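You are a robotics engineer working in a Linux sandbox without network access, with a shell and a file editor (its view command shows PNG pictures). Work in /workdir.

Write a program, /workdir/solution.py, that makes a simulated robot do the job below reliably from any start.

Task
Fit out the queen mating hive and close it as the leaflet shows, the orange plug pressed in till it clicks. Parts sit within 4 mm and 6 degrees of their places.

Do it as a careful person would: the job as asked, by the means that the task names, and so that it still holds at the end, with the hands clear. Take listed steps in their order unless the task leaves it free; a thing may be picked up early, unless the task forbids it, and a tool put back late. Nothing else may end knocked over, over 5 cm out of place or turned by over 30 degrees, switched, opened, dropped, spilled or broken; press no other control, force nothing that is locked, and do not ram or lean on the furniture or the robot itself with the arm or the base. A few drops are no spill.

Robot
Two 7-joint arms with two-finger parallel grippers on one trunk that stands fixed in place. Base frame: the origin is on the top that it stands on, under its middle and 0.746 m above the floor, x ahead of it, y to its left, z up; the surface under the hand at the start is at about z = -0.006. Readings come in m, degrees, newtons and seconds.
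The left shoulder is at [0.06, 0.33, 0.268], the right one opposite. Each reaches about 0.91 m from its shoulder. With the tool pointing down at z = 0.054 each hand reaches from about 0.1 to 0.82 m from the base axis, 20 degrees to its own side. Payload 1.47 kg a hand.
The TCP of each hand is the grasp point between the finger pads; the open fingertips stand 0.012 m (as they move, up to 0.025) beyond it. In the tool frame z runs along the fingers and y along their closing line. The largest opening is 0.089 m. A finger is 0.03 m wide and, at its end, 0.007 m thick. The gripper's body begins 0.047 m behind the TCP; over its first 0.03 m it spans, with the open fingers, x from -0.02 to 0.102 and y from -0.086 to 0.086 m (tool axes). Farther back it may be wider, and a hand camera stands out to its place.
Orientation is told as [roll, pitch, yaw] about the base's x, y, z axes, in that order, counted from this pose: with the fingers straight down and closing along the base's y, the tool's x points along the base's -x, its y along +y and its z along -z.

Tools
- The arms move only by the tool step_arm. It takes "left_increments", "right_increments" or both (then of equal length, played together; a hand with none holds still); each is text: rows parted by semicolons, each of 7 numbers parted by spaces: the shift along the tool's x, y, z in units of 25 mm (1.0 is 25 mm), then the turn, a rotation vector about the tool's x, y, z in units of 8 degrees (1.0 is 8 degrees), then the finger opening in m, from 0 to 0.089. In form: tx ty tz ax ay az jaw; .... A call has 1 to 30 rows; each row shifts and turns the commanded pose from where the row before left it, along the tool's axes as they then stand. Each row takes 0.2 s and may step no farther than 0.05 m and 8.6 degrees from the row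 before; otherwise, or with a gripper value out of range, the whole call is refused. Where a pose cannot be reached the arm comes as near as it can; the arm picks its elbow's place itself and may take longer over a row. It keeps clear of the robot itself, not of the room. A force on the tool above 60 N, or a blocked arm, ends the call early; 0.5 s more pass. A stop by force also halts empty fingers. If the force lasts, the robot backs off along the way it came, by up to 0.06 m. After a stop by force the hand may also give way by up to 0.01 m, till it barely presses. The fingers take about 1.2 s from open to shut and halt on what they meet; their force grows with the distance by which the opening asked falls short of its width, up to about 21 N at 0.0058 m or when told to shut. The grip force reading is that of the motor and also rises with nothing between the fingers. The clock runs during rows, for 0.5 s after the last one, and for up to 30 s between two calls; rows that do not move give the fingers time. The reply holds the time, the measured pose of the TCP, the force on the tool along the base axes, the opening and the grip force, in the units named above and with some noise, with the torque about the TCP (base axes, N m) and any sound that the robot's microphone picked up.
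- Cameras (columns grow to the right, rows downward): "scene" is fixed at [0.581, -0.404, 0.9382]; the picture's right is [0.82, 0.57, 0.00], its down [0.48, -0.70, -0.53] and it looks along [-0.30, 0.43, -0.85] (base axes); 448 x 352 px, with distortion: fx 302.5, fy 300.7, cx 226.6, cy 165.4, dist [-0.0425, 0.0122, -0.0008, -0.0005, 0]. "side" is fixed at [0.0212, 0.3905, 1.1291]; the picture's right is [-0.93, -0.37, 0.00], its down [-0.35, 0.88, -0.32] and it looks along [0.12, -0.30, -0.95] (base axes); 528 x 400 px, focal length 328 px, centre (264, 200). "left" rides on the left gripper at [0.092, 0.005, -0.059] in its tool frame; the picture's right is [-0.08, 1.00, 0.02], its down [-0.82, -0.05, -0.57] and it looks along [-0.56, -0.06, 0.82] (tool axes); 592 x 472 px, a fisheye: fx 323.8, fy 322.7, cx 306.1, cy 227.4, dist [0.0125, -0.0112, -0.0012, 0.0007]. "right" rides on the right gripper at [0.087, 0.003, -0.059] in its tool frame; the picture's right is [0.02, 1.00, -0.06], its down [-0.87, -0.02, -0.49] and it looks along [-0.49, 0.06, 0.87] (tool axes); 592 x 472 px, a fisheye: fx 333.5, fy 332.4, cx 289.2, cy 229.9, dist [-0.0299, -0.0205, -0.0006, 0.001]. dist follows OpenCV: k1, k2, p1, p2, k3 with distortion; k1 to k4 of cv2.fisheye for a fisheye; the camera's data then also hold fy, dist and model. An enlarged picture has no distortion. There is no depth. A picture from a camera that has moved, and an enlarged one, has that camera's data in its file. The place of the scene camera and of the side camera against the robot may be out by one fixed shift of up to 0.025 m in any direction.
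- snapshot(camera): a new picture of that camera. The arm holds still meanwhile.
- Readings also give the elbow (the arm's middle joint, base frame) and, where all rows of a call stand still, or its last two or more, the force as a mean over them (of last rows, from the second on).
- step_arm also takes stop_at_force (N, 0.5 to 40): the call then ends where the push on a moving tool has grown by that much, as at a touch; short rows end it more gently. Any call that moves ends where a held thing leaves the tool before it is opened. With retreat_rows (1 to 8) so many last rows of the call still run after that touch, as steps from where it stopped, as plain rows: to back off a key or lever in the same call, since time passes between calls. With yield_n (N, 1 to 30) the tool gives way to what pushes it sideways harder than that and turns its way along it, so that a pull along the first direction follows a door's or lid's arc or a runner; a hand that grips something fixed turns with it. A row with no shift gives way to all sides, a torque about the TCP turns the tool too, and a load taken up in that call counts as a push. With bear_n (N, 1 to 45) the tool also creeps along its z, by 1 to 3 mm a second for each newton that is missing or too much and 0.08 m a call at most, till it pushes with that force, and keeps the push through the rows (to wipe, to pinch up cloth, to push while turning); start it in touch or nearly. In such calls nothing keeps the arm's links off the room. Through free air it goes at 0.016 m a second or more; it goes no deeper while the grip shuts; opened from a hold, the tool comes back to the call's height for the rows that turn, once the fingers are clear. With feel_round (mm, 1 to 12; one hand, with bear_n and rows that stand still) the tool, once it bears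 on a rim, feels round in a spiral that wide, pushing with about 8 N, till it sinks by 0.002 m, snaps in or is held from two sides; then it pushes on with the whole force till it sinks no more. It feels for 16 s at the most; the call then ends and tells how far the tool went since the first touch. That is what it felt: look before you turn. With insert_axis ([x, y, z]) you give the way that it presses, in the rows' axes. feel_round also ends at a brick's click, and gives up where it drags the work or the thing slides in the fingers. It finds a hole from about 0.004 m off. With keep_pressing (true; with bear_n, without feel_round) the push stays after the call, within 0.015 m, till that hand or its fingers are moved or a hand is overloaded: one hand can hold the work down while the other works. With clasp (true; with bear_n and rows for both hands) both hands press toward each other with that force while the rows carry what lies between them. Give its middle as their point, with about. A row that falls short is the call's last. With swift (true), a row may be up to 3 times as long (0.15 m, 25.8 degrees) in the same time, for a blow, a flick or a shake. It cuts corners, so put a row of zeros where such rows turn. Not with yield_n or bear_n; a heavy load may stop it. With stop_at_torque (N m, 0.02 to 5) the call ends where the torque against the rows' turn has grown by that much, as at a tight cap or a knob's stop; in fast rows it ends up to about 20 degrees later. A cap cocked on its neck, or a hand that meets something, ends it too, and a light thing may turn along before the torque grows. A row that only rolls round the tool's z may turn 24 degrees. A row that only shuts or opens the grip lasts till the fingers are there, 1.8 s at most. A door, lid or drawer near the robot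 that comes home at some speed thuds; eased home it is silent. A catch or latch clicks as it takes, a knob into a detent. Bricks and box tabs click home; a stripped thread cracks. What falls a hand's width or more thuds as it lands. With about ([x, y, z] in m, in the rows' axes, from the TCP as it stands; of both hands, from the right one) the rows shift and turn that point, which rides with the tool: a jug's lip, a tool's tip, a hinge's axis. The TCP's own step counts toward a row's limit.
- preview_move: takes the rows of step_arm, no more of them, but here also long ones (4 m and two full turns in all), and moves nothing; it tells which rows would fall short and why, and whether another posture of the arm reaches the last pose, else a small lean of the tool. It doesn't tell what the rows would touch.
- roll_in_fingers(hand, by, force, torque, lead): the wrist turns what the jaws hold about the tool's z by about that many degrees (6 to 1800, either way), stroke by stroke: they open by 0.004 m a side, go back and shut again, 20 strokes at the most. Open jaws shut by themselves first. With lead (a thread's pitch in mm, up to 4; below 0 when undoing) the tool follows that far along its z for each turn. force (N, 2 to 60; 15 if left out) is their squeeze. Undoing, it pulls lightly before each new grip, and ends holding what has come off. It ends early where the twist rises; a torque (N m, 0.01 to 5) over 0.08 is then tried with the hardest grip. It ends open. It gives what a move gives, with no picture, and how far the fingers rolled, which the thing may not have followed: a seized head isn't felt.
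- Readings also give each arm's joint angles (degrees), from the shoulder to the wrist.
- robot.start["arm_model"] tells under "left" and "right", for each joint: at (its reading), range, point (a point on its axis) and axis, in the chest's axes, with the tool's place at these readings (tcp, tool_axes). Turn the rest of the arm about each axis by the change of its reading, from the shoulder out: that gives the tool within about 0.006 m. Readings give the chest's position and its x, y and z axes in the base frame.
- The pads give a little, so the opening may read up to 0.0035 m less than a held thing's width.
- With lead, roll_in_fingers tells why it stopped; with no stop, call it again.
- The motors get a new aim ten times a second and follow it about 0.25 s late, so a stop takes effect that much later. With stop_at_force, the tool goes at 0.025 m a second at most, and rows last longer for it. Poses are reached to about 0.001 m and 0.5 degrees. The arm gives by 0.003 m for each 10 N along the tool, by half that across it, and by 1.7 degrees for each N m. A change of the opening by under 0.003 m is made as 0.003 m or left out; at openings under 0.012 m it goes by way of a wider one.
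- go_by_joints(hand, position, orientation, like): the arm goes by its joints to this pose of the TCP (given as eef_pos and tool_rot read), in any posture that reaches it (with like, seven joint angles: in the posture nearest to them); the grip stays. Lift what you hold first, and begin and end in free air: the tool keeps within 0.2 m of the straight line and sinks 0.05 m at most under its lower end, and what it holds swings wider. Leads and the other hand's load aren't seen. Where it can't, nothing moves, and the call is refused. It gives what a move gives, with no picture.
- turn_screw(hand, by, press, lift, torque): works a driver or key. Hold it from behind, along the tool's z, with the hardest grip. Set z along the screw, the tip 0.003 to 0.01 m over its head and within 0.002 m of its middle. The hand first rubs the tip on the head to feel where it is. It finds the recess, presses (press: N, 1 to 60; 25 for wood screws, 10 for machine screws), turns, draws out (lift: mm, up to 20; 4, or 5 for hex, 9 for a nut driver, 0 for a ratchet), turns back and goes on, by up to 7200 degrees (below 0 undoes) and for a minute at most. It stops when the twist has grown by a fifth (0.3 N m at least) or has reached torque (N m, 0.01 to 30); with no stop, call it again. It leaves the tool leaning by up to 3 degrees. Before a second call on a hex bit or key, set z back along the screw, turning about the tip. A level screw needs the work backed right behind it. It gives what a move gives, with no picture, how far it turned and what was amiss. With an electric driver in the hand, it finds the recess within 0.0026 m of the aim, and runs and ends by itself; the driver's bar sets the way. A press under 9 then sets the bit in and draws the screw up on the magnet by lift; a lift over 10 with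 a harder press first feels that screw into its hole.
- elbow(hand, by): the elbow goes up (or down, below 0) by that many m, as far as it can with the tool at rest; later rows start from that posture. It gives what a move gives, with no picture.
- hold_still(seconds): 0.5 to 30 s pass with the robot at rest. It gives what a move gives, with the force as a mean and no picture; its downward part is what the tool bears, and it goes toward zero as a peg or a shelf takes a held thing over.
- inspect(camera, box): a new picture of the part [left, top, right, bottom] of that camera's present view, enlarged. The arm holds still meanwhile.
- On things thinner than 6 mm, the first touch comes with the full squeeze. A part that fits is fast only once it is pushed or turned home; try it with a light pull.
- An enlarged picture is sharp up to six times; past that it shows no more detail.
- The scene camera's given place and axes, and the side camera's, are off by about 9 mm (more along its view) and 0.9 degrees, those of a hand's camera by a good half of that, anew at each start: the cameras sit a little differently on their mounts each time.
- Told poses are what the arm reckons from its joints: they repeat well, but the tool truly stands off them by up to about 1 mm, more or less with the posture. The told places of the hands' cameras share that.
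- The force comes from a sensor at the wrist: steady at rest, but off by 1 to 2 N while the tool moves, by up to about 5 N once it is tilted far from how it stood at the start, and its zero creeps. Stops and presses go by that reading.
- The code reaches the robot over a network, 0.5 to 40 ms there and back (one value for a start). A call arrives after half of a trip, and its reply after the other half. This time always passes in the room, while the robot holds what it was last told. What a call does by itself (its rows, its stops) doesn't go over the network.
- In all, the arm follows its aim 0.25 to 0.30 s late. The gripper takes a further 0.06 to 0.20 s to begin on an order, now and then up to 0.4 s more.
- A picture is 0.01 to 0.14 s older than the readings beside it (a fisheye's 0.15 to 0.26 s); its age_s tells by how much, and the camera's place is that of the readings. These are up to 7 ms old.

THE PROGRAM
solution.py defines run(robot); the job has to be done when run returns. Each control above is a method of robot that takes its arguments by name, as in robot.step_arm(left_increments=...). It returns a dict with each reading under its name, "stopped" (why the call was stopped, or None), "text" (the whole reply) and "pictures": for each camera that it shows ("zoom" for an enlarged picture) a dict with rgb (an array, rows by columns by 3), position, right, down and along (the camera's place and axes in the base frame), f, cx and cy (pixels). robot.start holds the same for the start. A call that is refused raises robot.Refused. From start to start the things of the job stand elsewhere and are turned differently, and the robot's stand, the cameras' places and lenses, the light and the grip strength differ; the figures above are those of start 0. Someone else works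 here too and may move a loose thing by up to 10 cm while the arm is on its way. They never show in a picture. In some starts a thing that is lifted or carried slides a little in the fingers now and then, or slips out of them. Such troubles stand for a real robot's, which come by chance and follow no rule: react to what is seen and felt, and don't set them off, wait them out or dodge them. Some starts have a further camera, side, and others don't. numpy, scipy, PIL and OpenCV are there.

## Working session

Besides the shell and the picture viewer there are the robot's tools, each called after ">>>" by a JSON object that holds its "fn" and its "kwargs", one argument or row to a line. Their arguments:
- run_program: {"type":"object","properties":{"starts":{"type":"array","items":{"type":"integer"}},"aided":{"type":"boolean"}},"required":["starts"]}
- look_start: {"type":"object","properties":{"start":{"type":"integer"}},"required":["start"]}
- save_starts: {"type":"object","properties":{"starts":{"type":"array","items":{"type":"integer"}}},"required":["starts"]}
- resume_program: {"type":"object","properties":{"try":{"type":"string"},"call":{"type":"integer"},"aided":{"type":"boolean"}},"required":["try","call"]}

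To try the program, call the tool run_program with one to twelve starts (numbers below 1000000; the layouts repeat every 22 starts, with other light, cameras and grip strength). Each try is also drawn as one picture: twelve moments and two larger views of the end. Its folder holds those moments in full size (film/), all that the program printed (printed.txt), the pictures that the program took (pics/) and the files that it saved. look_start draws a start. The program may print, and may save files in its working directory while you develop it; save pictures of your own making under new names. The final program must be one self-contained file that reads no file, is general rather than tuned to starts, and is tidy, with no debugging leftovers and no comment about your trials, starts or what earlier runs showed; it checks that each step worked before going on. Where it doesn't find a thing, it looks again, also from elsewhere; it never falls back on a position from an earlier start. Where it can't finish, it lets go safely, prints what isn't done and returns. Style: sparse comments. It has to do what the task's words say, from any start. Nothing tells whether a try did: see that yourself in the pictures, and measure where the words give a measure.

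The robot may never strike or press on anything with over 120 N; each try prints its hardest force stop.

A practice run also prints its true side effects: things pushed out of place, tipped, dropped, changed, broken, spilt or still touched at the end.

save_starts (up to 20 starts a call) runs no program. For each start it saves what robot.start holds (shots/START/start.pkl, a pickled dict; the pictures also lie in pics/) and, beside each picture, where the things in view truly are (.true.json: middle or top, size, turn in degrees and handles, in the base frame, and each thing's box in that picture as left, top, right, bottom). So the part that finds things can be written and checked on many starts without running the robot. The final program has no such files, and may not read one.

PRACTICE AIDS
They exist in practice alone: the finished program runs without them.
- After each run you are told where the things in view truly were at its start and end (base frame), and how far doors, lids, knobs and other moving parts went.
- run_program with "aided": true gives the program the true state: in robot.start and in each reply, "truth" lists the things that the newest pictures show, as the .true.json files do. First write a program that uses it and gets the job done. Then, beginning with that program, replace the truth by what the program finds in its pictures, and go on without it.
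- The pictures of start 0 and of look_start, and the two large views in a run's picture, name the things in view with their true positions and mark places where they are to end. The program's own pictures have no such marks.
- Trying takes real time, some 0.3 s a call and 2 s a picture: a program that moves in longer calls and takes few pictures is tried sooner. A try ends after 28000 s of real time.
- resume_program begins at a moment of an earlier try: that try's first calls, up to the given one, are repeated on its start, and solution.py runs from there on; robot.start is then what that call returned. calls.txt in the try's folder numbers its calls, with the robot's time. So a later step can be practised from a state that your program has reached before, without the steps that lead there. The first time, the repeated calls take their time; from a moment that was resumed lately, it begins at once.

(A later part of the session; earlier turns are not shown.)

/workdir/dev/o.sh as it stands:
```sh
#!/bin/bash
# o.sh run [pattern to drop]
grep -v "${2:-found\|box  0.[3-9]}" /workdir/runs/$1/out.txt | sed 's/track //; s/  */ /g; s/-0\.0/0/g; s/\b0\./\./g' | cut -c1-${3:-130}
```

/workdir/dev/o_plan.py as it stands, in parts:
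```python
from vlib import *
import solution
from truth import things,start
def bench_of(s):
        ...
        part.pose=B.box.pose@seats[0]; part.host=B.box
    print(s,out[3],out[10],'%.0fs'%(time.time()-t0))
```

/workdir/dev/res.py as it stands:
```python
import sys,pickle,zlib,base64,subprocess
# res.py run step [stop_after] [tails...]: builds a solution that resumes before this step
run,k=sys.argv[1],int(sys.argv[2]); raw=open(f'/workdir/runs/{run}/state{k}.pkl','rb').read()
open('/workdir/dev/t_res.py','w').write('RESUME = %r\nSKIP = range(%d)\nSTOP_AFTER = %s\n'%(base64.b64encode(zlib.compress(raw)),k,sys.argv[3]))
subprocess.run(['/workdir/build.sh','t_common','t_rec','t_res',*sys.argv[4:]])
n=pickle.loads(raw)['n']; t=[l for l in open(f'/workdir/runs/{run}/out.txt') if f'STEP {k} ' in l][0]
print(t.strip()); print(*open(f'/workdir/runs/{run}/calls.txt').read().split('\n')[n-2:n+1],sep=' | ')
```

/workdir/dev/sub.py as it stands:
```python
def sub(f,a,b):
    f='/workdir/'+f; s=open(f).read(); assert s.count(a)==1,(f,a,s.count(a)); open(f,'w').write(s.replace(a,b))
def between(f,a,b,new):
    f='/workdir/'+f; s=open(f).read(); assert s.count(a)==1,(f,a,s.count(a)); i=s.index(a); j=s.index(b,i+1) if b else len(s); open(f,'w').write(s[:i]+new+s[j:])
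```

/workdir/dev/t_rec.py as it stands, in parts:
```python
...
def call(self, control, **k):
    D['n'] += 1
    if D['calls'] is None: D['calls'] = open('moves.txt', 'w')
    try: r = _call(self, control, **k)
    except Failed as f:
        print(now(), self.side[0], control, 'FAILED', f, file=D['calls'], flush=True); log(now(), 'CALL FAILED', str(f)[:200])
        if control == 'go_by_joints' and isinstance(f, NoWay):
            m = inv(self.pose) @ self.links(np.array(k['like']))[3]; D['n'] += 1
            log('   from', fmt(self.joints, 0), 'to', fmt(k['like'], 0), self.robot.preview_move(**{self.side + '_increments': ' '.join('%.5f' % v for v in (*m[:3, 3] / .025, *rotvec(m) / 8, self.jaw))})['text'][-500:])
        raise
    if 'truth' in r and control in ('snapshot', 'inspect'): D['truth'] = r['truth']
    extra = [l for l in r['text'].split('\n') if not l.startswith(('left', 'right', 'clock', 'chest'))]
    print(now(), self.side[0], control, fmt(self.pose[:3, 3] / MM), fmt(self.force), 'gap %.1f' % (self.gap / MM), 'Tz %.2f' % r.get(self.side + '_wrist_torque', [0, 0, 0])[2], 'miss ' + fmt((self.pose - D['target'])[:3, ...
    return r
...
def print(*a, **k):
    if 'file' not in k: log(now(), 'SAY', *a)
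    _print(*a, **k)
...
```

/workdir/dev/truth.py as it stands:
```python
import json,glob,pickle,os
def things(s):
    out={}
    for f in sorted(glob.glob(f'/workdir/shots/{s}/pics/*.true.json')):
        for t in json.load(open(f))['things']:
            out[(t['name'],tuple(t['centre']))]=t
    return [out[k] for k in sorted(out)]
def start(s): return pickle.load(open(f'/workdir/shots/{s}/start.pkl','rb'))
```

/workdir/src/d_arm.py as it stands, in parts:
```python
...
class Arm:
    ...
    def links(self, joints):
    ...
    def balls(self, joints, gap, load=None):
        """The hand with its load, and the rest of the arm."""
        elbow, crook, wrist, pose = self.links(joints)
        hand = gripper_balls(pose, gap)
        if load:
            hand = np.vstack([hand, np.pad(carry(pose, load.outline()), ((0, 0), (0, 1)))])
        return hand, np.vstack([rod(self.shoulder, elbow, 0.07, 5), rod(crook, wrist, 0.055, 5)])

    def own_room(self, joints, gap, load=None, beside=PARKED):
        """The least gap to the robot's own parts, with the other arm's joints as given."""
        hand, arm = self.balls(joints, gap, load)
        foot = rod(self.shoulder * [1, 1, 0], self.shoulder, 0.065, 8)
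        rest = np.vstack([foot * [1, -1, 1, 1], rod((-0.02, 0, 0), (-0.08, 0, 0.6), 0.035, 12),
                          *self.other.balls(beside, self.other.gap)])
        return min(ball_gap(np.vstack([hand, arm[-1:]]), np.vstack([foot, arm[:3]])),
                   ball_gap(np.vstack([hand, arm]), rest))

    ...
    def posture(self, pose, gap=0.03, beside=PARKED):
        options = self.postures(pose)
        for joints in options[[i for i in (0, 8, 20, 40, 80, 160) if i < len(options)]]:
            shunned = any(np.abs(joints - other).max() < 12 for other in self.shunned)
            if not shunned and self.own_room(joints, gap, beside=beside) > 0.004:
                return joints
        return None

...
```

>>> {"fn": "resume_program", "kwargs": {
  "try": "019_start20",
  "call": 487,
  "aided": true
}}

```text
start 20: the program ran to its end; ended at 724 s after 86 calls; force stops 0; side effects: none; picture: runs/020_start20/film.png
truly, at the start (base frame, m): blue hive box middle [0.334, 0.289, 0.052], turned -98.0 degrees; comb frame middle [0.421, -0.03, 0.054], turned 95.0 degrees; comb frame middle [0.425, -0.077, 0.054], turned 95.0 degrees; comb frame middle [0.429, -0.125, 0.054], turned 89.0 degrees; comb frame middle [0.433, -0.173, 0.054], turned 78.0 degrees; wire queen excluder middle [0.418, 0.015, 0.051], turned -85.0 degrees; white syrup feeder middle [0.286, -0.23, 0.041], turned 4.0 degrees; cork float middle [0.53, 0.167, 0.038], turned 81.0 degrees; cork float middle [0.27, -0.054, 0.038], turned -151.0 degrees; crown board middle [0.174, 0.698, 0.005], turned -115.0 degrees; narrow feeder lid middle [0.122, 0.166, 0.005], turned -55.0 degrees; hive roof middle [0.544, 0.637, 0.031], turned 31.0 degrees; orange queen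 cell plug middle [0.541, 0.319, 0.002], turned 70.0 degrees; plug block middle [0.279, 0.475, 0.01], turned -76.0 degrees; frame stand middle [0.425, -0.077, 0.042], turned -85.0 degrees; leaflet middle [0.674, 0.189, 0.131], turned -92.0 degrees
truly, at the end (base frame, m): blue hive box middle [0.333, 0.286, 0.052], turned -98.0 degrees; comb frame middle [0.345, 0.268, 0.057], turned 82.0 degrees; comb frame middle [0.359, 0.368, 0.057], turned 82.0 degrees; comb frame middle [0.35, 0.301, 0.057], turned 82.0 degrees; comb frame middle [0.355, 0.335, 0.057], turned 81.0 degrees; wire queen excluder middle [0.343, 0.243, 0.054], turned -98.0 degrees; white syrup feeder middle [0.338, 0.211, 0.053], turned -98.0 degrees; cork float middle [0.366, 0.207, 0.055], turned 173.0 degrees; cork float middle [0.307, 0.214, 0.055], turned 82.0 degrees; crown board middle [0.174, 0.698, 0.005], turned -115.0 degrees; narrow feeder lid middle [0.122, 0.166, 0.005], turned -55.0 degrees; hive roof middle [0.544, 0.637, 0.031], turned 31.0 degrees; orange queen cell plug middle [0.541, 0.319, 0.002], turned 70.0 degrees; plug block middle [0.279, 0.475, 0.01], turned -76.0 degrees
lid: the right arm has no clear way
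lid: the right arm has no clear way
lid: the right arm has no clear way
lid: the right arm has no clear way
lid: the right arm has no clear way
lid: the right arm has no clear way
Stopped: the lid could not be put in its place. Not done: lid, crown board, plug, roof.
```

```bash
cd /workdir; r=$(ls runs | tail -1); echo $r; dev/o.sh $r "" 600 | head -70
```

```text
020_start20
 680 #487 STEP 8 lid
 680 #487 PLAN lid right to box slant 0/0 drop 0 cost .1
 from [10 -4 4 106 0 79 105] to [81 6 2 111 -0 63 138] right hand would fall short: row 1 (row 1: the arm would meet the other arm; short by .017 m and 1.0 degrees; no clear posture reaches the last pose from here; it does with the tool turned by [9.0, -12.0, .0] degrees about the base axes)
 from [12 -22 1 105 0 97 105] to [81 6 2 111 -0 63 138] right hand would fall short: row 1 (row 1: the arm would meet the other arm; short by .02 m and 1.0 degrees; no clear posture reaches the last pose from here; it does with the tool turned by [9.0, -12.0, .0] degrees about the base axes)
 from [78 -22 3 105 1 97 138] to [81 6 2 111 -0 63 138] right hand would fall short: row 1 (row 1: the arm would meet the other arm; short by .038 m and .0 degrees; no clear posture reaches the last pose from here; it does with the tool turned by [9.0, -12.0, .0] degrees about the base axes)
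 from [78 -22 3 105 1 97 137] to [81 6 2 111 -0 63 138] right hand would fall short: row 1 (row 1: the arm would meet the other arm; short by .038 m and .0 degrees; no clear posture reaches the last pose from here; it does with the tool turned by [8.0, -12.0, .0] degrees about the base axes)
 690 #501 SAY lid: the right arm has no clear way
 692 #503 PLAN lid right to box slant 0/0 drop 0 cost .1
 from [78 -22 3 105 1 97 137] to [81 6 2 111 -0 63 94] right hand would fall short: row 1 (row 1: the arm would meet the other arm; short by .04 m and 7.0 degrees; no clear posture reaches the last pose from here; it does with the tool turned by [29.0, -5.0, .0] degrees about the base axes)
 from [78 -22 3 105 1 97 136] to [81 6 2 111 -0 63 94] right hand would fall short: row 1 (row 1: the arm would meet the other arm; short by .041 m and 7.0 degrees; no clear posture reaches the last pose from here; it does with the tool turned by [30.0, -5.0, .0] degrees about the base axes)
 from [84 -22 -1 105 -0 97 94] to [81 6 2 111 -0 63 94] right hand would fall short: row 1 (row 1: the arm would meet the other arm; short by .044 m and .0 degrees; no clear posture reaches the last pose from here; it does with the tool turned by [30.0, -5.0, .0] degrees about the base axes)
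 from [81 -22 2 105 1 97 93] to [81 6 2 111 -0 63 94] right hand would fall short: row 1 (row 1: the arm would meet the other arm; short by .044 m and .0 degrees; no clear posture reaches the last pose from here; it does with the tool turned by [30.0, -5.0, .0] degrees about the base axes)
 696 #515 SAY lid: the right arm has no clear way
 698 #517 PLAN lid right to box slant 0/0 drop 0 cost .1
 from [81 -22 2 105 1 97 93] to [81 6 2 111 -0 63 48] right hand would fall short: row 1 (row 1: the arm would meet the other arm; short by .021 m and 4.0 degrees; no clear posture reaches the last pose from here; it does with the tool turned by [12.0, 9.0, .0] degrees about the base axes)
 from [81 -22 1 105 1 97 92] to [81 6 2 111 -0 63 48] right hand would fall short: row 1 (row 1: the arm would meet the other arm; short by .021 m and 3.0 degrees; no clear posture reaches the last pose from here; it does with the tool turned by [12.0, 9.0, .0] degrees about the base axes)
 from [87 -22 -3 105 -1 97 50] to [81 6 2 111 -0 63 48] right hand would fall short: row 1 (row 1: the arm would meet the other arm; short by .022 m and .0 degrees; no clear posture reaches the last pose from here; it does with the tool turned by [12.0, 9.0, .0] degrees about the base axes)
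 from [80 -22 2 105 1 97 48] to [81 6 2 111 -0 63 48] right hand would fall short: row 1 (row 1: the arm would meet the other arm; short by .022 m and .0 degrees; no clear posture reaches the last pose from here; it does with the tool turned by [12.0, 9.0, .0] degrees about the base axes)
 703 #529 SAY lid: the right arm has no clear way
 704 #531 PLAN lid right to box slant 0/0 drop 0 cost .1
 from [80 -22 2 105 1 97 48] to [81 6 2 111 -0 63 4] right hand would fall short: row 1 (row 1: the arm would meet the other arm; short by .067 m and 12.0 degrees; no clear posture reaches the last pose from here)
 from [80 -22 2 105 1 97 47] to [81 6 2 111 -0 63 4] right hand would fall short: row 1 (row 1: the arm would meet the other arm; short by .068 m and 11.0 degrees; no clear posture reaches the last pose from here)
 from [86 -22 -2 105 -1 97 4] to [81 6 2 111 -0 63 4] right hand would fall short: row 1 (row 1: the arm would meet the other arm; short by .107 m and .0 degrees; no clear posture reaches the last pose from here)
 from [80 -22 2 105 1 97 3] to [81 6 2 111 -0 63 4] right hand would fall short: row 1 (row 1: the arm would meet the other arm; short by .108 m and .0 degrees; no clear posture reaches the last pose from here)
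 709 #543 SAY lid: the right arm has no clear way
 710 #545 PLAN lid right to box slant 0/0 drop 0 cost .1
 from [80 -22 2 105 1 97 3] to [81 6 2 111 -0 63 -86] right hand would fall short: row 1 (row 1: the arm would meet the other arm; short by .033 m and 11.0 degrees; no clear posture reaches the last pose from here; it does with the tool turned by [25.0, 17.0, .0] degrees about the base axes)
 from [80 -22 2 105 1 97 2] to [81 6 2 111 -0 63 -86] right hand would fall short: row 1 (row 1: the arm would meet the other arm; short by .033 m and 11.0 degrees; no clear posture reaches the last pose from here; it does with the tool turned by [25.0, 17.0, .0] degrees about the base axes)
 from [81 -22 1 105 0 97 -87] to [81 6 2 111 -0 63 -86] right hand would fall short: row 1 (row 1: the arm would meet the other arm; short by .045 m and .0 degrees; no clear posture reaches the last pose from here; it does with the tool turned by [25.0, 17.0, .0] degrees about the base axes)
 from [81 -22 1 105 0 97 -87] to [81 6 2 111 -0 63 -86] right hand would fall short: row 1 (row 1: the arm would meet the other arm; short by .044 m and .0 degrees; no clear posture reaches the last pose from here; it does with the tool turned by [25.0, 17.0, .0] degrees about the base axes)
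 716 #557 SAY lid: the right arm has no clear way
 717 #559 PLAN lid right to box slant 0/0 drop 0 cost .1
 from [81 -22 1 105 0 97 -87] to [81 6 2 111 -0 63 -132] right hand would fall short: row 1 (row 1: the arm would meet the other arm; short by .016 m and 3.0 degrees; no clear posture reaches the last pose from here; it does with the tool turned by [3.0, 15.0, .0] degrees about the base axes)
 from [81 -22 1 105 0 97 -87] to [81 6 2 111 -0 63 -132] right hand would fall short: row 1 (row 1: the arm would meet the other arm; short by .018 m and 3.0 degrees; no clear posture reaches the last pose from here; it does with the tool turned by [3.0, 15.0, .0] degrees about the base axes)
 from [81 -22 1 105 0 97 -132] to [81 6 2 111 -0 63 -132] right hand would fall short: row 1 (row 1: the arm would meet the other arm; short by .016 m and .0 degrees; no clear posture reaches the last pose from here; it does with the tool turned by [3.0, 15.0, .0] degrees about the base axes)
 from [81 -22 1 105 0 97 -132] to [81 6 2 111 -0 63 -132] right hand would fall short: row 1 (row 1: the arm would meet the other arm; short by .016 m and .0 degrees; no clear posture reaches the last pose from here; it does with the tool turned by [3.0, 15.0, .0] degrees about the base axes)
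 722 #571 SAY lid: the right arm has no clear way
 724 #573 SAY Stopped: the lid could not be put in its place. Not done: lid, crown board, plug, roof.
 724 #573 END
```

```bash
cd /workdir && python3 - <<'EOF'
import sys; sys.path.insert(0,'/workdir/dev')
from o_plan import *
B=bench_of(20); a=B.arms[0]
for q in ([-55,-15,0,100,0,95,0],[-60,5,0,115,0,50,0],[-60,5,0,100,0,60,0],[-60,10,0,90,0,50,0],[-60,10,0,80,0,60,0],[-70,10,0,75,0,50,0]):
    e,c,w,p=a.links(np.array(q,float)); print(q,e,w,p[:3,3],p[:3,2])
print(a.limits.tolist())
EOF
```

```text
[-55, -15, 0, 100, 0, 95, 0] [0.05 0.31 0.56] [0.24 0.58 0.67] [0.28 0.65 0.42] [-0. -0. -1.]
[-60, 5, 0, 115, 0, 50, 0] [0.1  0.4  0.56] [0.27 0.69 0.45] [0.33 0.79 0.22] [ 0.09  0.15 -0.98]
[-60, 5, 0, 100, 0, 60, 0] [0.1  0.4  0.56] [0.27 0.7  0.54] [0.34 0.82 0.32] [ 0.13  0.22 -0.97]
[-60, 10, 0, 90, 0, 50, 0] [0.11 0.42 0.55] [0.29 0.72 0.56] [0.38 0.89 0.39] [ 0.25  0.43 -0.87]
[-60, 10, 0, 80, 0, 60, 0] [0.11 0.42 0.55] [0.28 0.72 0.63] [0.38 0.88 0.45] [ 0.25  0.43 -0.87]
[-70, 10, 0, 75, 0, 50, 0] [0.09 0.43 0.55] [0.21 0.74 0.65] [0.29 0.96 0.53] [ 0.24  0.66 -0.71]
[[-175.0, 175.0], [-116.0, 118.0], [-175.0, 175.0], [-3.0, 181.0], [-175.0, 175.0], [-95.0, 178.0], [-175.0, 175.0]]
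```

```bash
cd /workdir && python3 - <<'EOF'
import sys; sys.path.insert(0,'/workdir/dev')
from o_plan import *
import builtins; print=builtins.print
B=bench_of(20); a=B.arms[1]
for q7,short in ((138,17),(94,40),(48,21),(4,67),(-86,33),(-132,16)):
    print(q7,short,round(a.own_room(np.array([81,6,2,111,0,63,q7.real]),.06)*1000),end=' | ')
EOF
```

```text
138 17 47 | 94 40 45 | 48 21 36 | 4 67 20 | -86 33 45 | -132 16 36 | 
```

```bash
cd /workdir && python3 - <<'EOF'
import sys; sys.path.insert(0,'/workdir/dev')
from sub import *
f='src/d_arm.py'
sub(f,'''                          *self.other.balls(beside, self.other.gap)])''','''                          *self.other.balls(beside, self.other.gap), [*self.other.links(beside)[0], 0.16]])''')
sub(f,'np.abs(joints - other).max() < 12','np.abs(joints - other)[:6].max() < 12')
sub('dev/t_rec.py',"['text'][-500:])","['text'][35:130])")
EOF
python3 dev/res.py 019_start20 8 99 t_len; sed -i 's/print(s,out\[3\],out\[10\]/builtins.print(s,[o for o in out if float(o.split("\/")[2])>1.2 or "*" in o]/; s/^import solution/import solution,builtins/' dev/o_plan.py; python3 dev/o_plan.py 2>&1 | tr '\n' ';'
```

```text
680 #487 STEP 8 lid
486 679.6 s hold_still | 487 679.6 s inspect | 488 681.7 s go_by_joints
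0 ['l30/0/1.5'] 3s;1 ['l*90/0/1.8'] 3s;2 ['l0/8/1.8', 'l*90/0/0.4'] 4s;3 ['l*105/0/0.9'] 2s;4 ['r*105/0/0.8'] 3s;5 ['l30/0/1.9'] 2s;6 ['l*90/0/1.9'] 4s;7 ['r0/10/2.0', 'l*90/0/0.2'] 4s;8 ['l*90/0/0.1'] 3s;9 ['r*90/0/0.2'] 3s;10 ['r30/0/1.3'] 3s;11 ['l30/0/1.6'] 2s;12 ['r*90/0/1.3'] 2s;13 ['l45/0/2.1', 'r*90/0/0.0'] 3s;14 ['l*90/0/0.2'] 3s;15 ['r30/0/1.4'] 3s;16 ['l30/0/2.5'] 3s;17 ['l30/0/2.8'] 3s;18 ['l*90/0/0.2'] 3s;19 ['r*105/0/1.8'] 3s;20 ['l*120/0/3.1'] 10s;21 ['l*90/0/0.2'] 3s;
```

>>> {"fn": "resume_program", "kwargs": {
  "try": "019_start20",
  "call": 487,
  "aided": true
}}

```text
start 20: the program ran to its end; ended at 724 s after 62 calls; force stops 0; side effects: none; picture: runs/021_start20/film.png
truly, at the start (base frame, m): blue hive box middle [0.334, 0.289, 0.052], turned -98.0 degrees; comb frame middle [0.421, -0.03, 0.054], turned 95.0 degrees; comb frame middle [0.425, -0.077, 0.054], turned 95.0 degrees; comb frame middle [0.429, -0.125, 0.054], turned 89.0 degrees; comb frame middle [0.433, -0.173, 0.054], turned 78.0 degrees; wire queen excluder middle [0.418, 0.015, 0.051], turned -85.0 degrees; white syrup feeder middle [0.286, -0.23, 0.041], turned 4.0 degrees; cork float middle [0.53, 0.167, 0.038], turned 81.0 degrees; cork float middle [0.27, -0.054, 0.038], turned -151.0 degrees; crown board middle [0.174, 0.698, 0.005], turned -115.0 degrees; narrow feeder lid middle [0.122, 0.166, 0.005], turned -55.0 degrees; hive roof middle [0.544, 0.637, 0.031], turned 31.0 degrees; orange queen cell plug middle [0.541, 0.319, 0.002], turned 70.0 degrees; plug block middle [0.279, 0.475, 0.01], turned -76.0 degrees; frame stand middle [0.425, -0.077, 0.042], turned -85.0 degrees; leaflet middle [0.674, 0.189, 0.131], turned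 -92.0 degrees
truly, at the end (base frame, m): blue hive box middle [0.333, 0.286, 0.052], turned -98.0 degrees; comb frame middle [0.345, 0.268, 0.057], turned 82.0 degrees; comb frame middle [0.359, 0.368, 0.057], turned 82.0 degrees; comb frame middle [0.35, 0.301, 0.057], turned 82.0 degrees; comb frame middle [0.355, 0.335, 0.057], turned 81.0 degrees; wire queen excluder middle [0.343, 0.243, 0.054], turned -98.0 degrees; white syrup feeder middle [0.338, 0.211, 0.053], turned -98.0 degrees; cork float middle [0.366, 0.207, 0.055], turned 173.0 degrees; cork float middle [0.307, 0.214, 0.055], turned 82.0 degrees; crown board middle [0.174, 0.698, 0.005], turned -115.0 degrees; narrow feeder lid middle [0.122, 0.166, 0.005], turned -55.0 degrees; hive roof middle [0.544, 0.637, 0.031], turned 31.0 degrees; orange queen cell plug middle [0.541, 0.319, 0.002], turned 70.0 degrees; plug block middle [0.279, 0.475, 0.01], turned -76.0 degrees
lid: the right arm has no clear way
lid: the right arm has no clear way
lid: the right arm has no clear way
lid: the right arm has no clear way
lid: the right arm has no clear way
lid: the right arm has no clear way
Stopped: the lid could not be put in its place. Not done: lid, crown board, plug, roof.
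```

```bash
cd /workdir; r=$(ls runs | tail -1); echo $r; dev/o.sh $r "zzz" 160 | head -50
```

```text
021_start20
 680 #487 STEP 8 lid
 680 #487 PLAN lid right to box slant 15/15 drop 0 cost .3
 686 #490 CALL FAILED go_by_joints was refused: it found no way there; nothing moved
 from [12 -10 2 114 -1 68 38] to [82 -4 2 127 -1 42 4] (row 1: the arm would meet the other arm; short by .029 m and 5.0 degrees; no clear posture re
 688 #493 CALL FAILED go_by_joints was refused: it found no way there; nothing moved
 from [14 -22 0 105 -0 97 38] to [82 -4 2 127 -1 42 4] (row 1: the arm would meet the other arm; short by .028 m and 6.0 degrees; no clear posture re
 690 #496 CALL FAILED go_by_joints was refused: it found no way there; nothing moved
 from [80 -22 2 105 0 97 4] to [82 -4 2 127 -1 42 4] (row 1: the arm would meet the other arm; short by .077 m and 5.0 degrees; no clear posture re
 692 #500 CALL FAILED go_by_joints was refused: it found no way there; nothing moved
 from [80 -22 2 105 1 97 3] to [82 -4 2 127 -1 42 4] (row 1: the arm would meet the other arm; short by .077 m and 4.0 degrees; no clear posture re
 692 #501 SAY lid: the right arm has no clear way
 694 #503 PLAN lid right to box slant 15/15 drop 0 cost .3
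 694 #503 SAY lid: the right arm has no clear way
 697 #505 PLAN lid right to box slant 15/15 drop 0 cost .3
 697 #506 CALL FAILED go_by_joints was refused: it found no way there; nothing moved
 from [80 -22 2 105 1 97 3] to [91 -1 -12 123 14 49 -54] (row 1: the arm would meet the other arm; short by .087 m and 16.0 degrees; no clear posture r
 699 #509 CALL FAILED go_by_joints was refused: it found no way there; nothing moved
 from [80 -22 2 105 1 97 2] to [91 -1 -12 123 14 49 -54] (row 1: the arm would meet the other arm; short by .087 m and 16.0 degrees; no clear posture r
 701 #512 CALL FAILED go_by_joints was refused: it found no way there; nothing moved
 from [81 -22 1 105 1 97 -55] to [91 -1 -12 123 14 49 -54] (row 1: the arm would meet the other arm; short by .069 m and 5.0 degrees; no clear posture re
 703 #516 CALL FAILED go_by_joints was refused: it found no way there; nothing moved
 from [81 -22 1 105 1 97 -55] to [91 -1 -12 123 14 49 -54] (row 1: the arm would meet the other arm; short by .069 m and 5.0 degrees; no clear posture re
 703 #517 SAY lid: the right arm has no clear way
 704 #519 PLAN lid right to box slant 0/0 drop 0 cost .4
 704 #519 SAY lid: the right arm has no clear way
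 707 #521 PLAN lid right to box slant 15/15 drop 0 cost .4
 707 #522 CALL FAILED go_by_joints was refused: it found no way there; nothing moved
 from [81 -22 1 105 1 97 -55] to [95 7 -19 111 19 65 78] (row 1: the arm would meet the other arm; short by .043 m and 24.0 degrees; no clear posture r
 709 #525 CALL FAILED go_by_joints was refused: it found no way there; nothing moved
 from [81 -22 1 105 1 97 -55] to [95 7 -19 111 19 65 78] (row 1: the arm would meet the other arm; short by .043 m and 24.0 degrees; no clear posture r
 713 #528 CALL FAILED go_by_joints was refused: it found no way there; nothing moved
 from [77 -22 4 105 2 97 76] to [95 7 -19 111 19 65 78] (row 1: the arm would meet the other arm; short by .038 m and 3.0 degrees; no clear posture re
 714 #532 CALL FAILED go_by_joints was refused: it found no way there; nothing moved
 from [77 -22 4 105 2 97 76] to [95 7 -19 111 19 65 78] (row 1: the arm would meet the other arm; short by .037 m and 3.0 degrees; no clear posture re
 714 #533 SAY lid: the right arm has no clear way
 716 #535 PLAN lid right to box slant 15/15 drop 0 cost .5
 716 #536 CALL FAILED go_by_joints was refused: it found no way there; nothing moved
 from [77 -22 4 105 2 97 76] to [107 -4 -23 127 -4 42 6] (row 1: the arm would meet the other arm; short by .04 m and 11.0 degrees; no clear posture re
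 718 #539 CALL FAILED go_by_joints was refused: it found no way there; nothing moved
 from [77 -22 4 105 2 97 74] to [107 -4 -23 127 -4 42 6] (row 1: the arm would meet the other arm; short by .042 m and 12.0 degrees; no clear posture r
 720 #542 CALL FAILED go_by_joints was refused: it found no way there; nothing moved
 from [80 -22 2 105 1 97 6] to [107 -4 -23 127 -4 42 6] (row 1: the arm would meet the other arm; short by .077 m and 5.0 degrees; no clear posture re
 722 #546 CALL FAILED go_by_joints was refused: it found no way there; nothing moved
 from [80 -22 2 105 1 97 5] to [107 -4 -23 127 -4 42 6] (row 1: the arm would meet the other arm; short by .077 m and 5.0 degrees; no clear posture re
 722 #547 SAY lid: the right arm has no clear way
 724 #549 SAY Stopped: the lid could not be put in its place. Not done: lid, crown board, plug, roof.
 724 #549 END
```

```bash
cd /workdir && ls && cat build.sh && wc -l src/*.py && cat src/a_geom.py src/b_shapes.py
```

```text
build.sh
dev
out.txt
pics
runs
shots
solution.py
src
start0
view
#!/bin/bash
# usage: build.sh [dev tails...]
cd /workdir
python3 - "$@" <<'PY'
import sys,glob
parts=[open(f).read().strip('\n') for f in sorted(glob.glob('src/*.py'))]+[open('dev/'+f+'.py').read() for f in sys.argv[1:]]
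open('solution.py','w').write('\n\n\n'.join(parts)+'\n')
PY
python3 -c "import solution"
   89 src/a_geom.py
  157 src/b_shapes.py
   85 src/c1_view.py
  208 src/c2_find.py
  268 src/d_arm.py
  186 src/e_bench.py
  125 src/f_plan.py
  115 src/g_hand.py
   86 src/h_job.py
 1319 total
"""Fits out the queen mating hive and closes it, in the order of the leaflet."""
import itertools
from collections import namedtuple
from contextlib import contextmanager, suppress
from functools import cache, cached_property

import cv2
import numpy as np
from scipy import linalg, ndimage, optimize
from scipy.spatial.transform import Rotation

MM = 0.001
UP = np.array([0.0, 0.0, 1.0])
FINGERS_DOWN = np.diag([-1.0, 1.0, -1.0, 1.0])


class Failed(Exception):
    """A step did not work."""


class NoWay(Failed):
    """An arm cannot get to a posture."""


class Lost(Failed):
    def __init__(self, thing, how="is not where it was"):
        super().__init__(f"the {thing.name} {how}")
        self.thing = thing


# ---------------------------------------------------------------- poses

def shift(x=0.0, y=0.0, z=0.0):
    pose = np.eye(4)
    pose[:3, 3] = x, y, z
    return pose


def turn(x=0.0, y=0.0, z=0.0):
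    pose = np.eye(4)
    pose[:3, :3] = cv2.Rodrigues(np.radians([x, y, z]))[0]
    return pose


def inv(pose):
    back = np.eye(4)
    back[:3, :3] = pose[:3, :3].T
    back[:3, 3] = -pose[:3, 3] @ pose[:3, :3]
    return back


def squared(pose):
    exact = shift(*pose[:3, 3])
    exact[:3, :3] = Rotation.from_matrix(pose[:3, :3]).as_matrix()
    return exact


def carry(pose, points):
    return np.asarray(points) @ pose[:3, :3].T + pose[:3, 3]


def about(point, rotation):
    return shift(*point) @ rotation @ shift(*-np.asarray(point))


def rotvec(pose):
    return Rotation.from_matrix(pose[:3, :3]).as_rotvec(degrees=True)


def between(start, end, part):
    pose = start @ turn(*part * rotvec(inv(start) @ end))
    pose[:3, 3] += part * (end[:3, 3] - start[:3, 3])
    return pose


def heading(vector):
    return np.degrees(np.arctan2(vector[1], vector[0]))


def lean(pose):
    return np.degrees(np.arccos(np.clip(pose[2, 2], -1, 1)))


def norm(vectors):
    return np.sqrt((np.asarray(vectors) ** 2).sum(-1))


def unit(vectors):
    return vectors / (norm(vectors)[..., None] + 1e-12)
# ---------------------------------------------------------------- shapes, in mm at nominal size

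WOOD, BLUE, WHITE, GREY, BROWN, ORANGE, DARK = range(1, 8)


def mirror_x(block):
    return [block, (-block[1], -block[0], *block[2:])]


def mirror_y(block):
    return [block, (*block[:2], -block[3], -block[2], *block[4:])]


def slab(x, y, low, high, paint):
    return [(-x, x, -y, y, low, high, paint)]


def walls(inner, outer, low, high, paint):
    return (mirror_x((inner[0], outer[0], -outer[1], outer[1], low, high, paint))
            + mirror_y((-inner[0], inner[0], inner[1], outer[1], low, high, paint)))


class Shape:
    """Blocks (x0, x1, y0, y1, z0, z1, paint) and upright rounds (x, y, radius, z0, z1, paint)."""

    def __init__(self, blocks=(), rounds=()):
        self.blocks = np.array(blocks, float).reshape(-1, 7)
        self.rounds = np.array(rounds, float).reshape(-1, 6)
        hulls = [(x - r, x + r, y - r, y + r, low, high) for x, y, r, low, high, _ in rounds]
        hulls = np.vstack([self.blocks[:, :6], np.reshape(hulls, (-1, 6))])
        self.low, self.high = hulls[:, 0::2], hulls[:, 1::2]
        self.height = self.high[:, 2].max()

    def paint(self, points):
        inside = ((points[:, None] > self.blocks[:, 0:6:2]) & (points[:, None] < self.blocks[:, 1:6:2])).all(-1)
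        return (inside * self.blocks[:, 6]).max(1)

    @cached_property
    def creases(self):
        """Points along the outer edges and the borders of paints, each with its direction."""
        found = []
        for block, axis, (i, j) in itertools.product(self.blocks, range(3), np.ndindex(2, 2)):
            low, size, (along, u, v) = block[0:6:2], block[1:6:2] - block[0:6:2], np.roll(np.eye(3), -axis, 0)
            count = max(1, int(size[axis] / 3))
            points = low + size * (np.outer((np.arange(count) + 0.5) / count, along) + i * u + j * v)
            out_u, out_v = (2 * i - 1) * 0.2 * u, (2 * j - 1) * 0.2 * v
            ahead, *beside = (self.paint(points + a * out_u + b * out_v) for a, b in ((1, 1), (1, -1), (-1, 1)))
            shows = ((np.min(beside, 0) == 0) & (np.max(beside, 0) != block[6]) & (ahead != block[6]))
            found.append(np.hstack([points, np.tile(along, (count, 1))])[shows])
        for x, y, radius, low, high, _ in self.rounds:
            angles = np.linspace(0, 2 * np.pi, int(3 * radius), endpoint=False)
            ring = np.column_stack([np.cos(angles), np.sin(angles), 0 * angles])
            found += [np.hstack([radius * ring + [x, y, z], np.cross(UP, ring)]) for z in (low, high)]
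        return np.vstack(found)

    def edges(self, eye):
        found = [self.creases]
        for x, y, radius, low, high, _ in self.rounds:
            swing = np.degrees(np.arccos(min(1, radius / (norm(eye[:2] - [x, y]) + 1e-6))))
            for side in (swing, -swing):
                foot = radius * turn(z=heading(eye[:2] - [x, y]) + side)[:2, 0] + [x, y]
                found.append(np.reshape([(*foot, z, *UP) for z in np.arange(low + 1.5, high - 1, 2)], (-1, 6)))
        return np.vstack(found)

    def hides(self, eye, points):
        rays = points - eye + 1e-9
        near, far = (self.low + 0.2 - eye) / rays[:, None], (self.high - 0.2 - eye) / rays[:, None]
        enter, leave = np.minimum(near, far).max(-1), np.maximum(near, far).min(-1)
        for i, (x, y, radius, *_) in enumerate(self.rounds, len(self.blocks)):
            start, length = eye[:2] - [x, y], norm(rays[:, :2])
            middle = -rays[:, :2] @ start / length ** 2
            half = np.sqrt(np.maximum((radius - 0.2) ** 2 - start @ start + (middle * length) ** 2, 0)) / length
            enter[:, i], leave[:, i] = np.maximum(enter[:, i], middle - half), np.minimum(leave[:, i], middle + half)
        return ((enter < leave) & (enter < 1) & (leave > 0)).any(1)


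FRAME_X = (16, -18, -52, -86)
SPACERS = ((-105, -97.3), (-74.8, -63.1), (-40.9, -29.1), (-6.9, 4.8), (27, 35), (46.8, 105))
BOX = Shape(walls((111.5, 66.5), (118.4, 73.4), 12.8, 124, BLUE) + slab(118.4, 73.4, 0, 12.8, WOOD)
            + mirror_x((102.5, 111.5, -66.5, 66.5, 12.8, 118, WOOD))
            + mirror_y((-102.5, 102.5, 57.4, 66.5, 12.8, 108, WOOD))
            + [block for a, b in SPACERS for block in mirror_y((a, b, 57.4, 66.5, 108, 115.6, WOOD))
               + mirror_y((a + 2.4, b - 2.4, 57.4, 66.5, 115.6, 118, WOOD))]
            + mirror_x((118.4, 130.5, -60, 60, 86, 96, BLUE)) + [(-60, 0, -103.4, -73.4, 0, 10, WOOD)])
FEEDER = Shape(slab(25.3, 55.2, 0, 3, WHITE) + walls((22.4, 52.3), (25.3, 55.2), 3, 97, WHITE)
               + slab(22.4, 4, 3, 103, WHITE))
FLOAT = Shape(slab(20, 20, 0, 8, WOOD), [(0, 0, 6, 8, 96, WOOD)])
EXCLUDER = Shape(slab(5, 65.5, 95, 101, WOOD) + slab(5, 56, 87, 95, WOOD) + slab(2, 56, 0, 87, GREY))
FRAME = Shape(slab(10, 65.5, 89, 95, WOOD) + slab(10, 55.7, 81, 89, WOOD) + slab(7, 52, 0, 6, WOOD)
              + mirror_y((-8.9, 8.9, 47, 52, 6, 81, WOOD)) + slab(4, 47, 6, 81, BROWN))
LID = Shape(slab(34, 65.5, 0, 8, WOOD), [(0, 0, 9.8, 8, 30, BROWN)])
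CROWN = Shape(slab(75.5, 65.5, 0, 8, WOOD),
              [(-42, 0, 9.8, 8, 30, BROWN), (42, 0, 9.8, 8, 30, BROWN), (0, 0, 6, 7, 8.01, DARK)])
PLUG = Shape(rounds=[(0, 0, 3.3, 0, 6, WOOD), (0, 0, 4.8, 6, 20, WOOD), (0, 0, 5.7, 20, 28, ORANGE),
                     (0, 0, 11, 28, 45, ORANGE)])
ROOF = Shape(walls((122, 77), (129.5, 84.5), 0, 58, GREY) + slab(130.5, 85.5, 58, 60, GREY)
             + slab(48.5, 10, 60, 82, BROWN))
BLOCK = Shape(slab(20, 19, 0, 38, WOOD))
LEAFLET = Shape(slab(216, 155, 0, 1, WHITE))
EASEL = Shape([(-214, 214, z / 1.73 - 72, 120, 0, z, WHITE) for z in range(20, 270, 40)])
STAND = Shape(mirror_x((125.5, 137, -77, 77, 0, 100, WOOD)) + mirror_y((-125.5, 125.5, 56, 69.3, 84, 100, WOOD)))
TABLE = Shape(slab(2000, 2000, -500, 0, WOOD))
UNSEEN = Shape(slab(2000, 2000, -500, 140, WOOD) + [(600, 2000, -2000, 2000, 0, 290, WOOD)])
FULL_STAND = Shape([(x - 6, x + 6, -77, 77, 95, 100, WOOD) for x in np.linspace(-131, 131, 12)])


class Thing:
    """A shape at a pose; its host is the stand, box or arm that bears it."""

    def __init__(self, name, shape, pose, scale=1.0):
        self.name, self.shape, self.pose, self.scale = name, shape, squared(pose), scale * np.ones(3)
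        self.score = self.sureness = 0.0
        self.host = None

    def put(self, pose):
        return Thing(self.name, self.shape, pose, self.scale)

    def at(self, x=0.0, y=0.0, z=0.0):
        return self.pose @ shift(*np.array([x, y, z]) * self.scale * MM)

    def world(self, points):
        return carry(self.pose, np.asarray(points) * self.scale * MM)

    def local(self, points):
        return carry(inv(self.pose), points) / (self.scale * MM)

    @property
    def middle(self):
        return self.world((0, 0, self.shape.height / 2))

    @property
    def radius(self):
        return norm(self.outline() - self.middle).max()

    @property
    def bottom(self):
        return self.world(self.shape.creases[:, :3])[:, 2].min()

    def distance(self, points):
        points = self.local(points)[..., None, :]
        gaps = np.maximum(self.shape.low - points, points - self.shape.high) * self.scale * MM
        return (norm(np.maximum(gaps, 0)) + np.minimum(gaps.max(-1), 0)).min(-1)

    def outline(self):
        ranges = zip(self.shape.low.min(0), self.shape.high.max(0))
        return self.world(list(itertools.product(*[np.linspace(a, b, 3) for a, b in ranges])))

    def edges(self, eye, others=()):
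        """The edge points that show from the eye, and their directions."""
        edges = self.shape.edges(self.local(eye))
        points, along = self.world(edges[:, :3]), edges[:, 3:] @ self.pose[:3, :3].T
        for thing in (self, *others):
            rays, towards = unit(points - eye), unit(thing.middle - eye)
            hidden = rays @ towards > (unit(thing.outline() - eye) @ towards).min()
            hidden[hidden] = thing.shape.hides(thing.local(eye), thing.local(points[hidden]))
            points, along = points[~hidden], along[~hidden]
        return points, along
```

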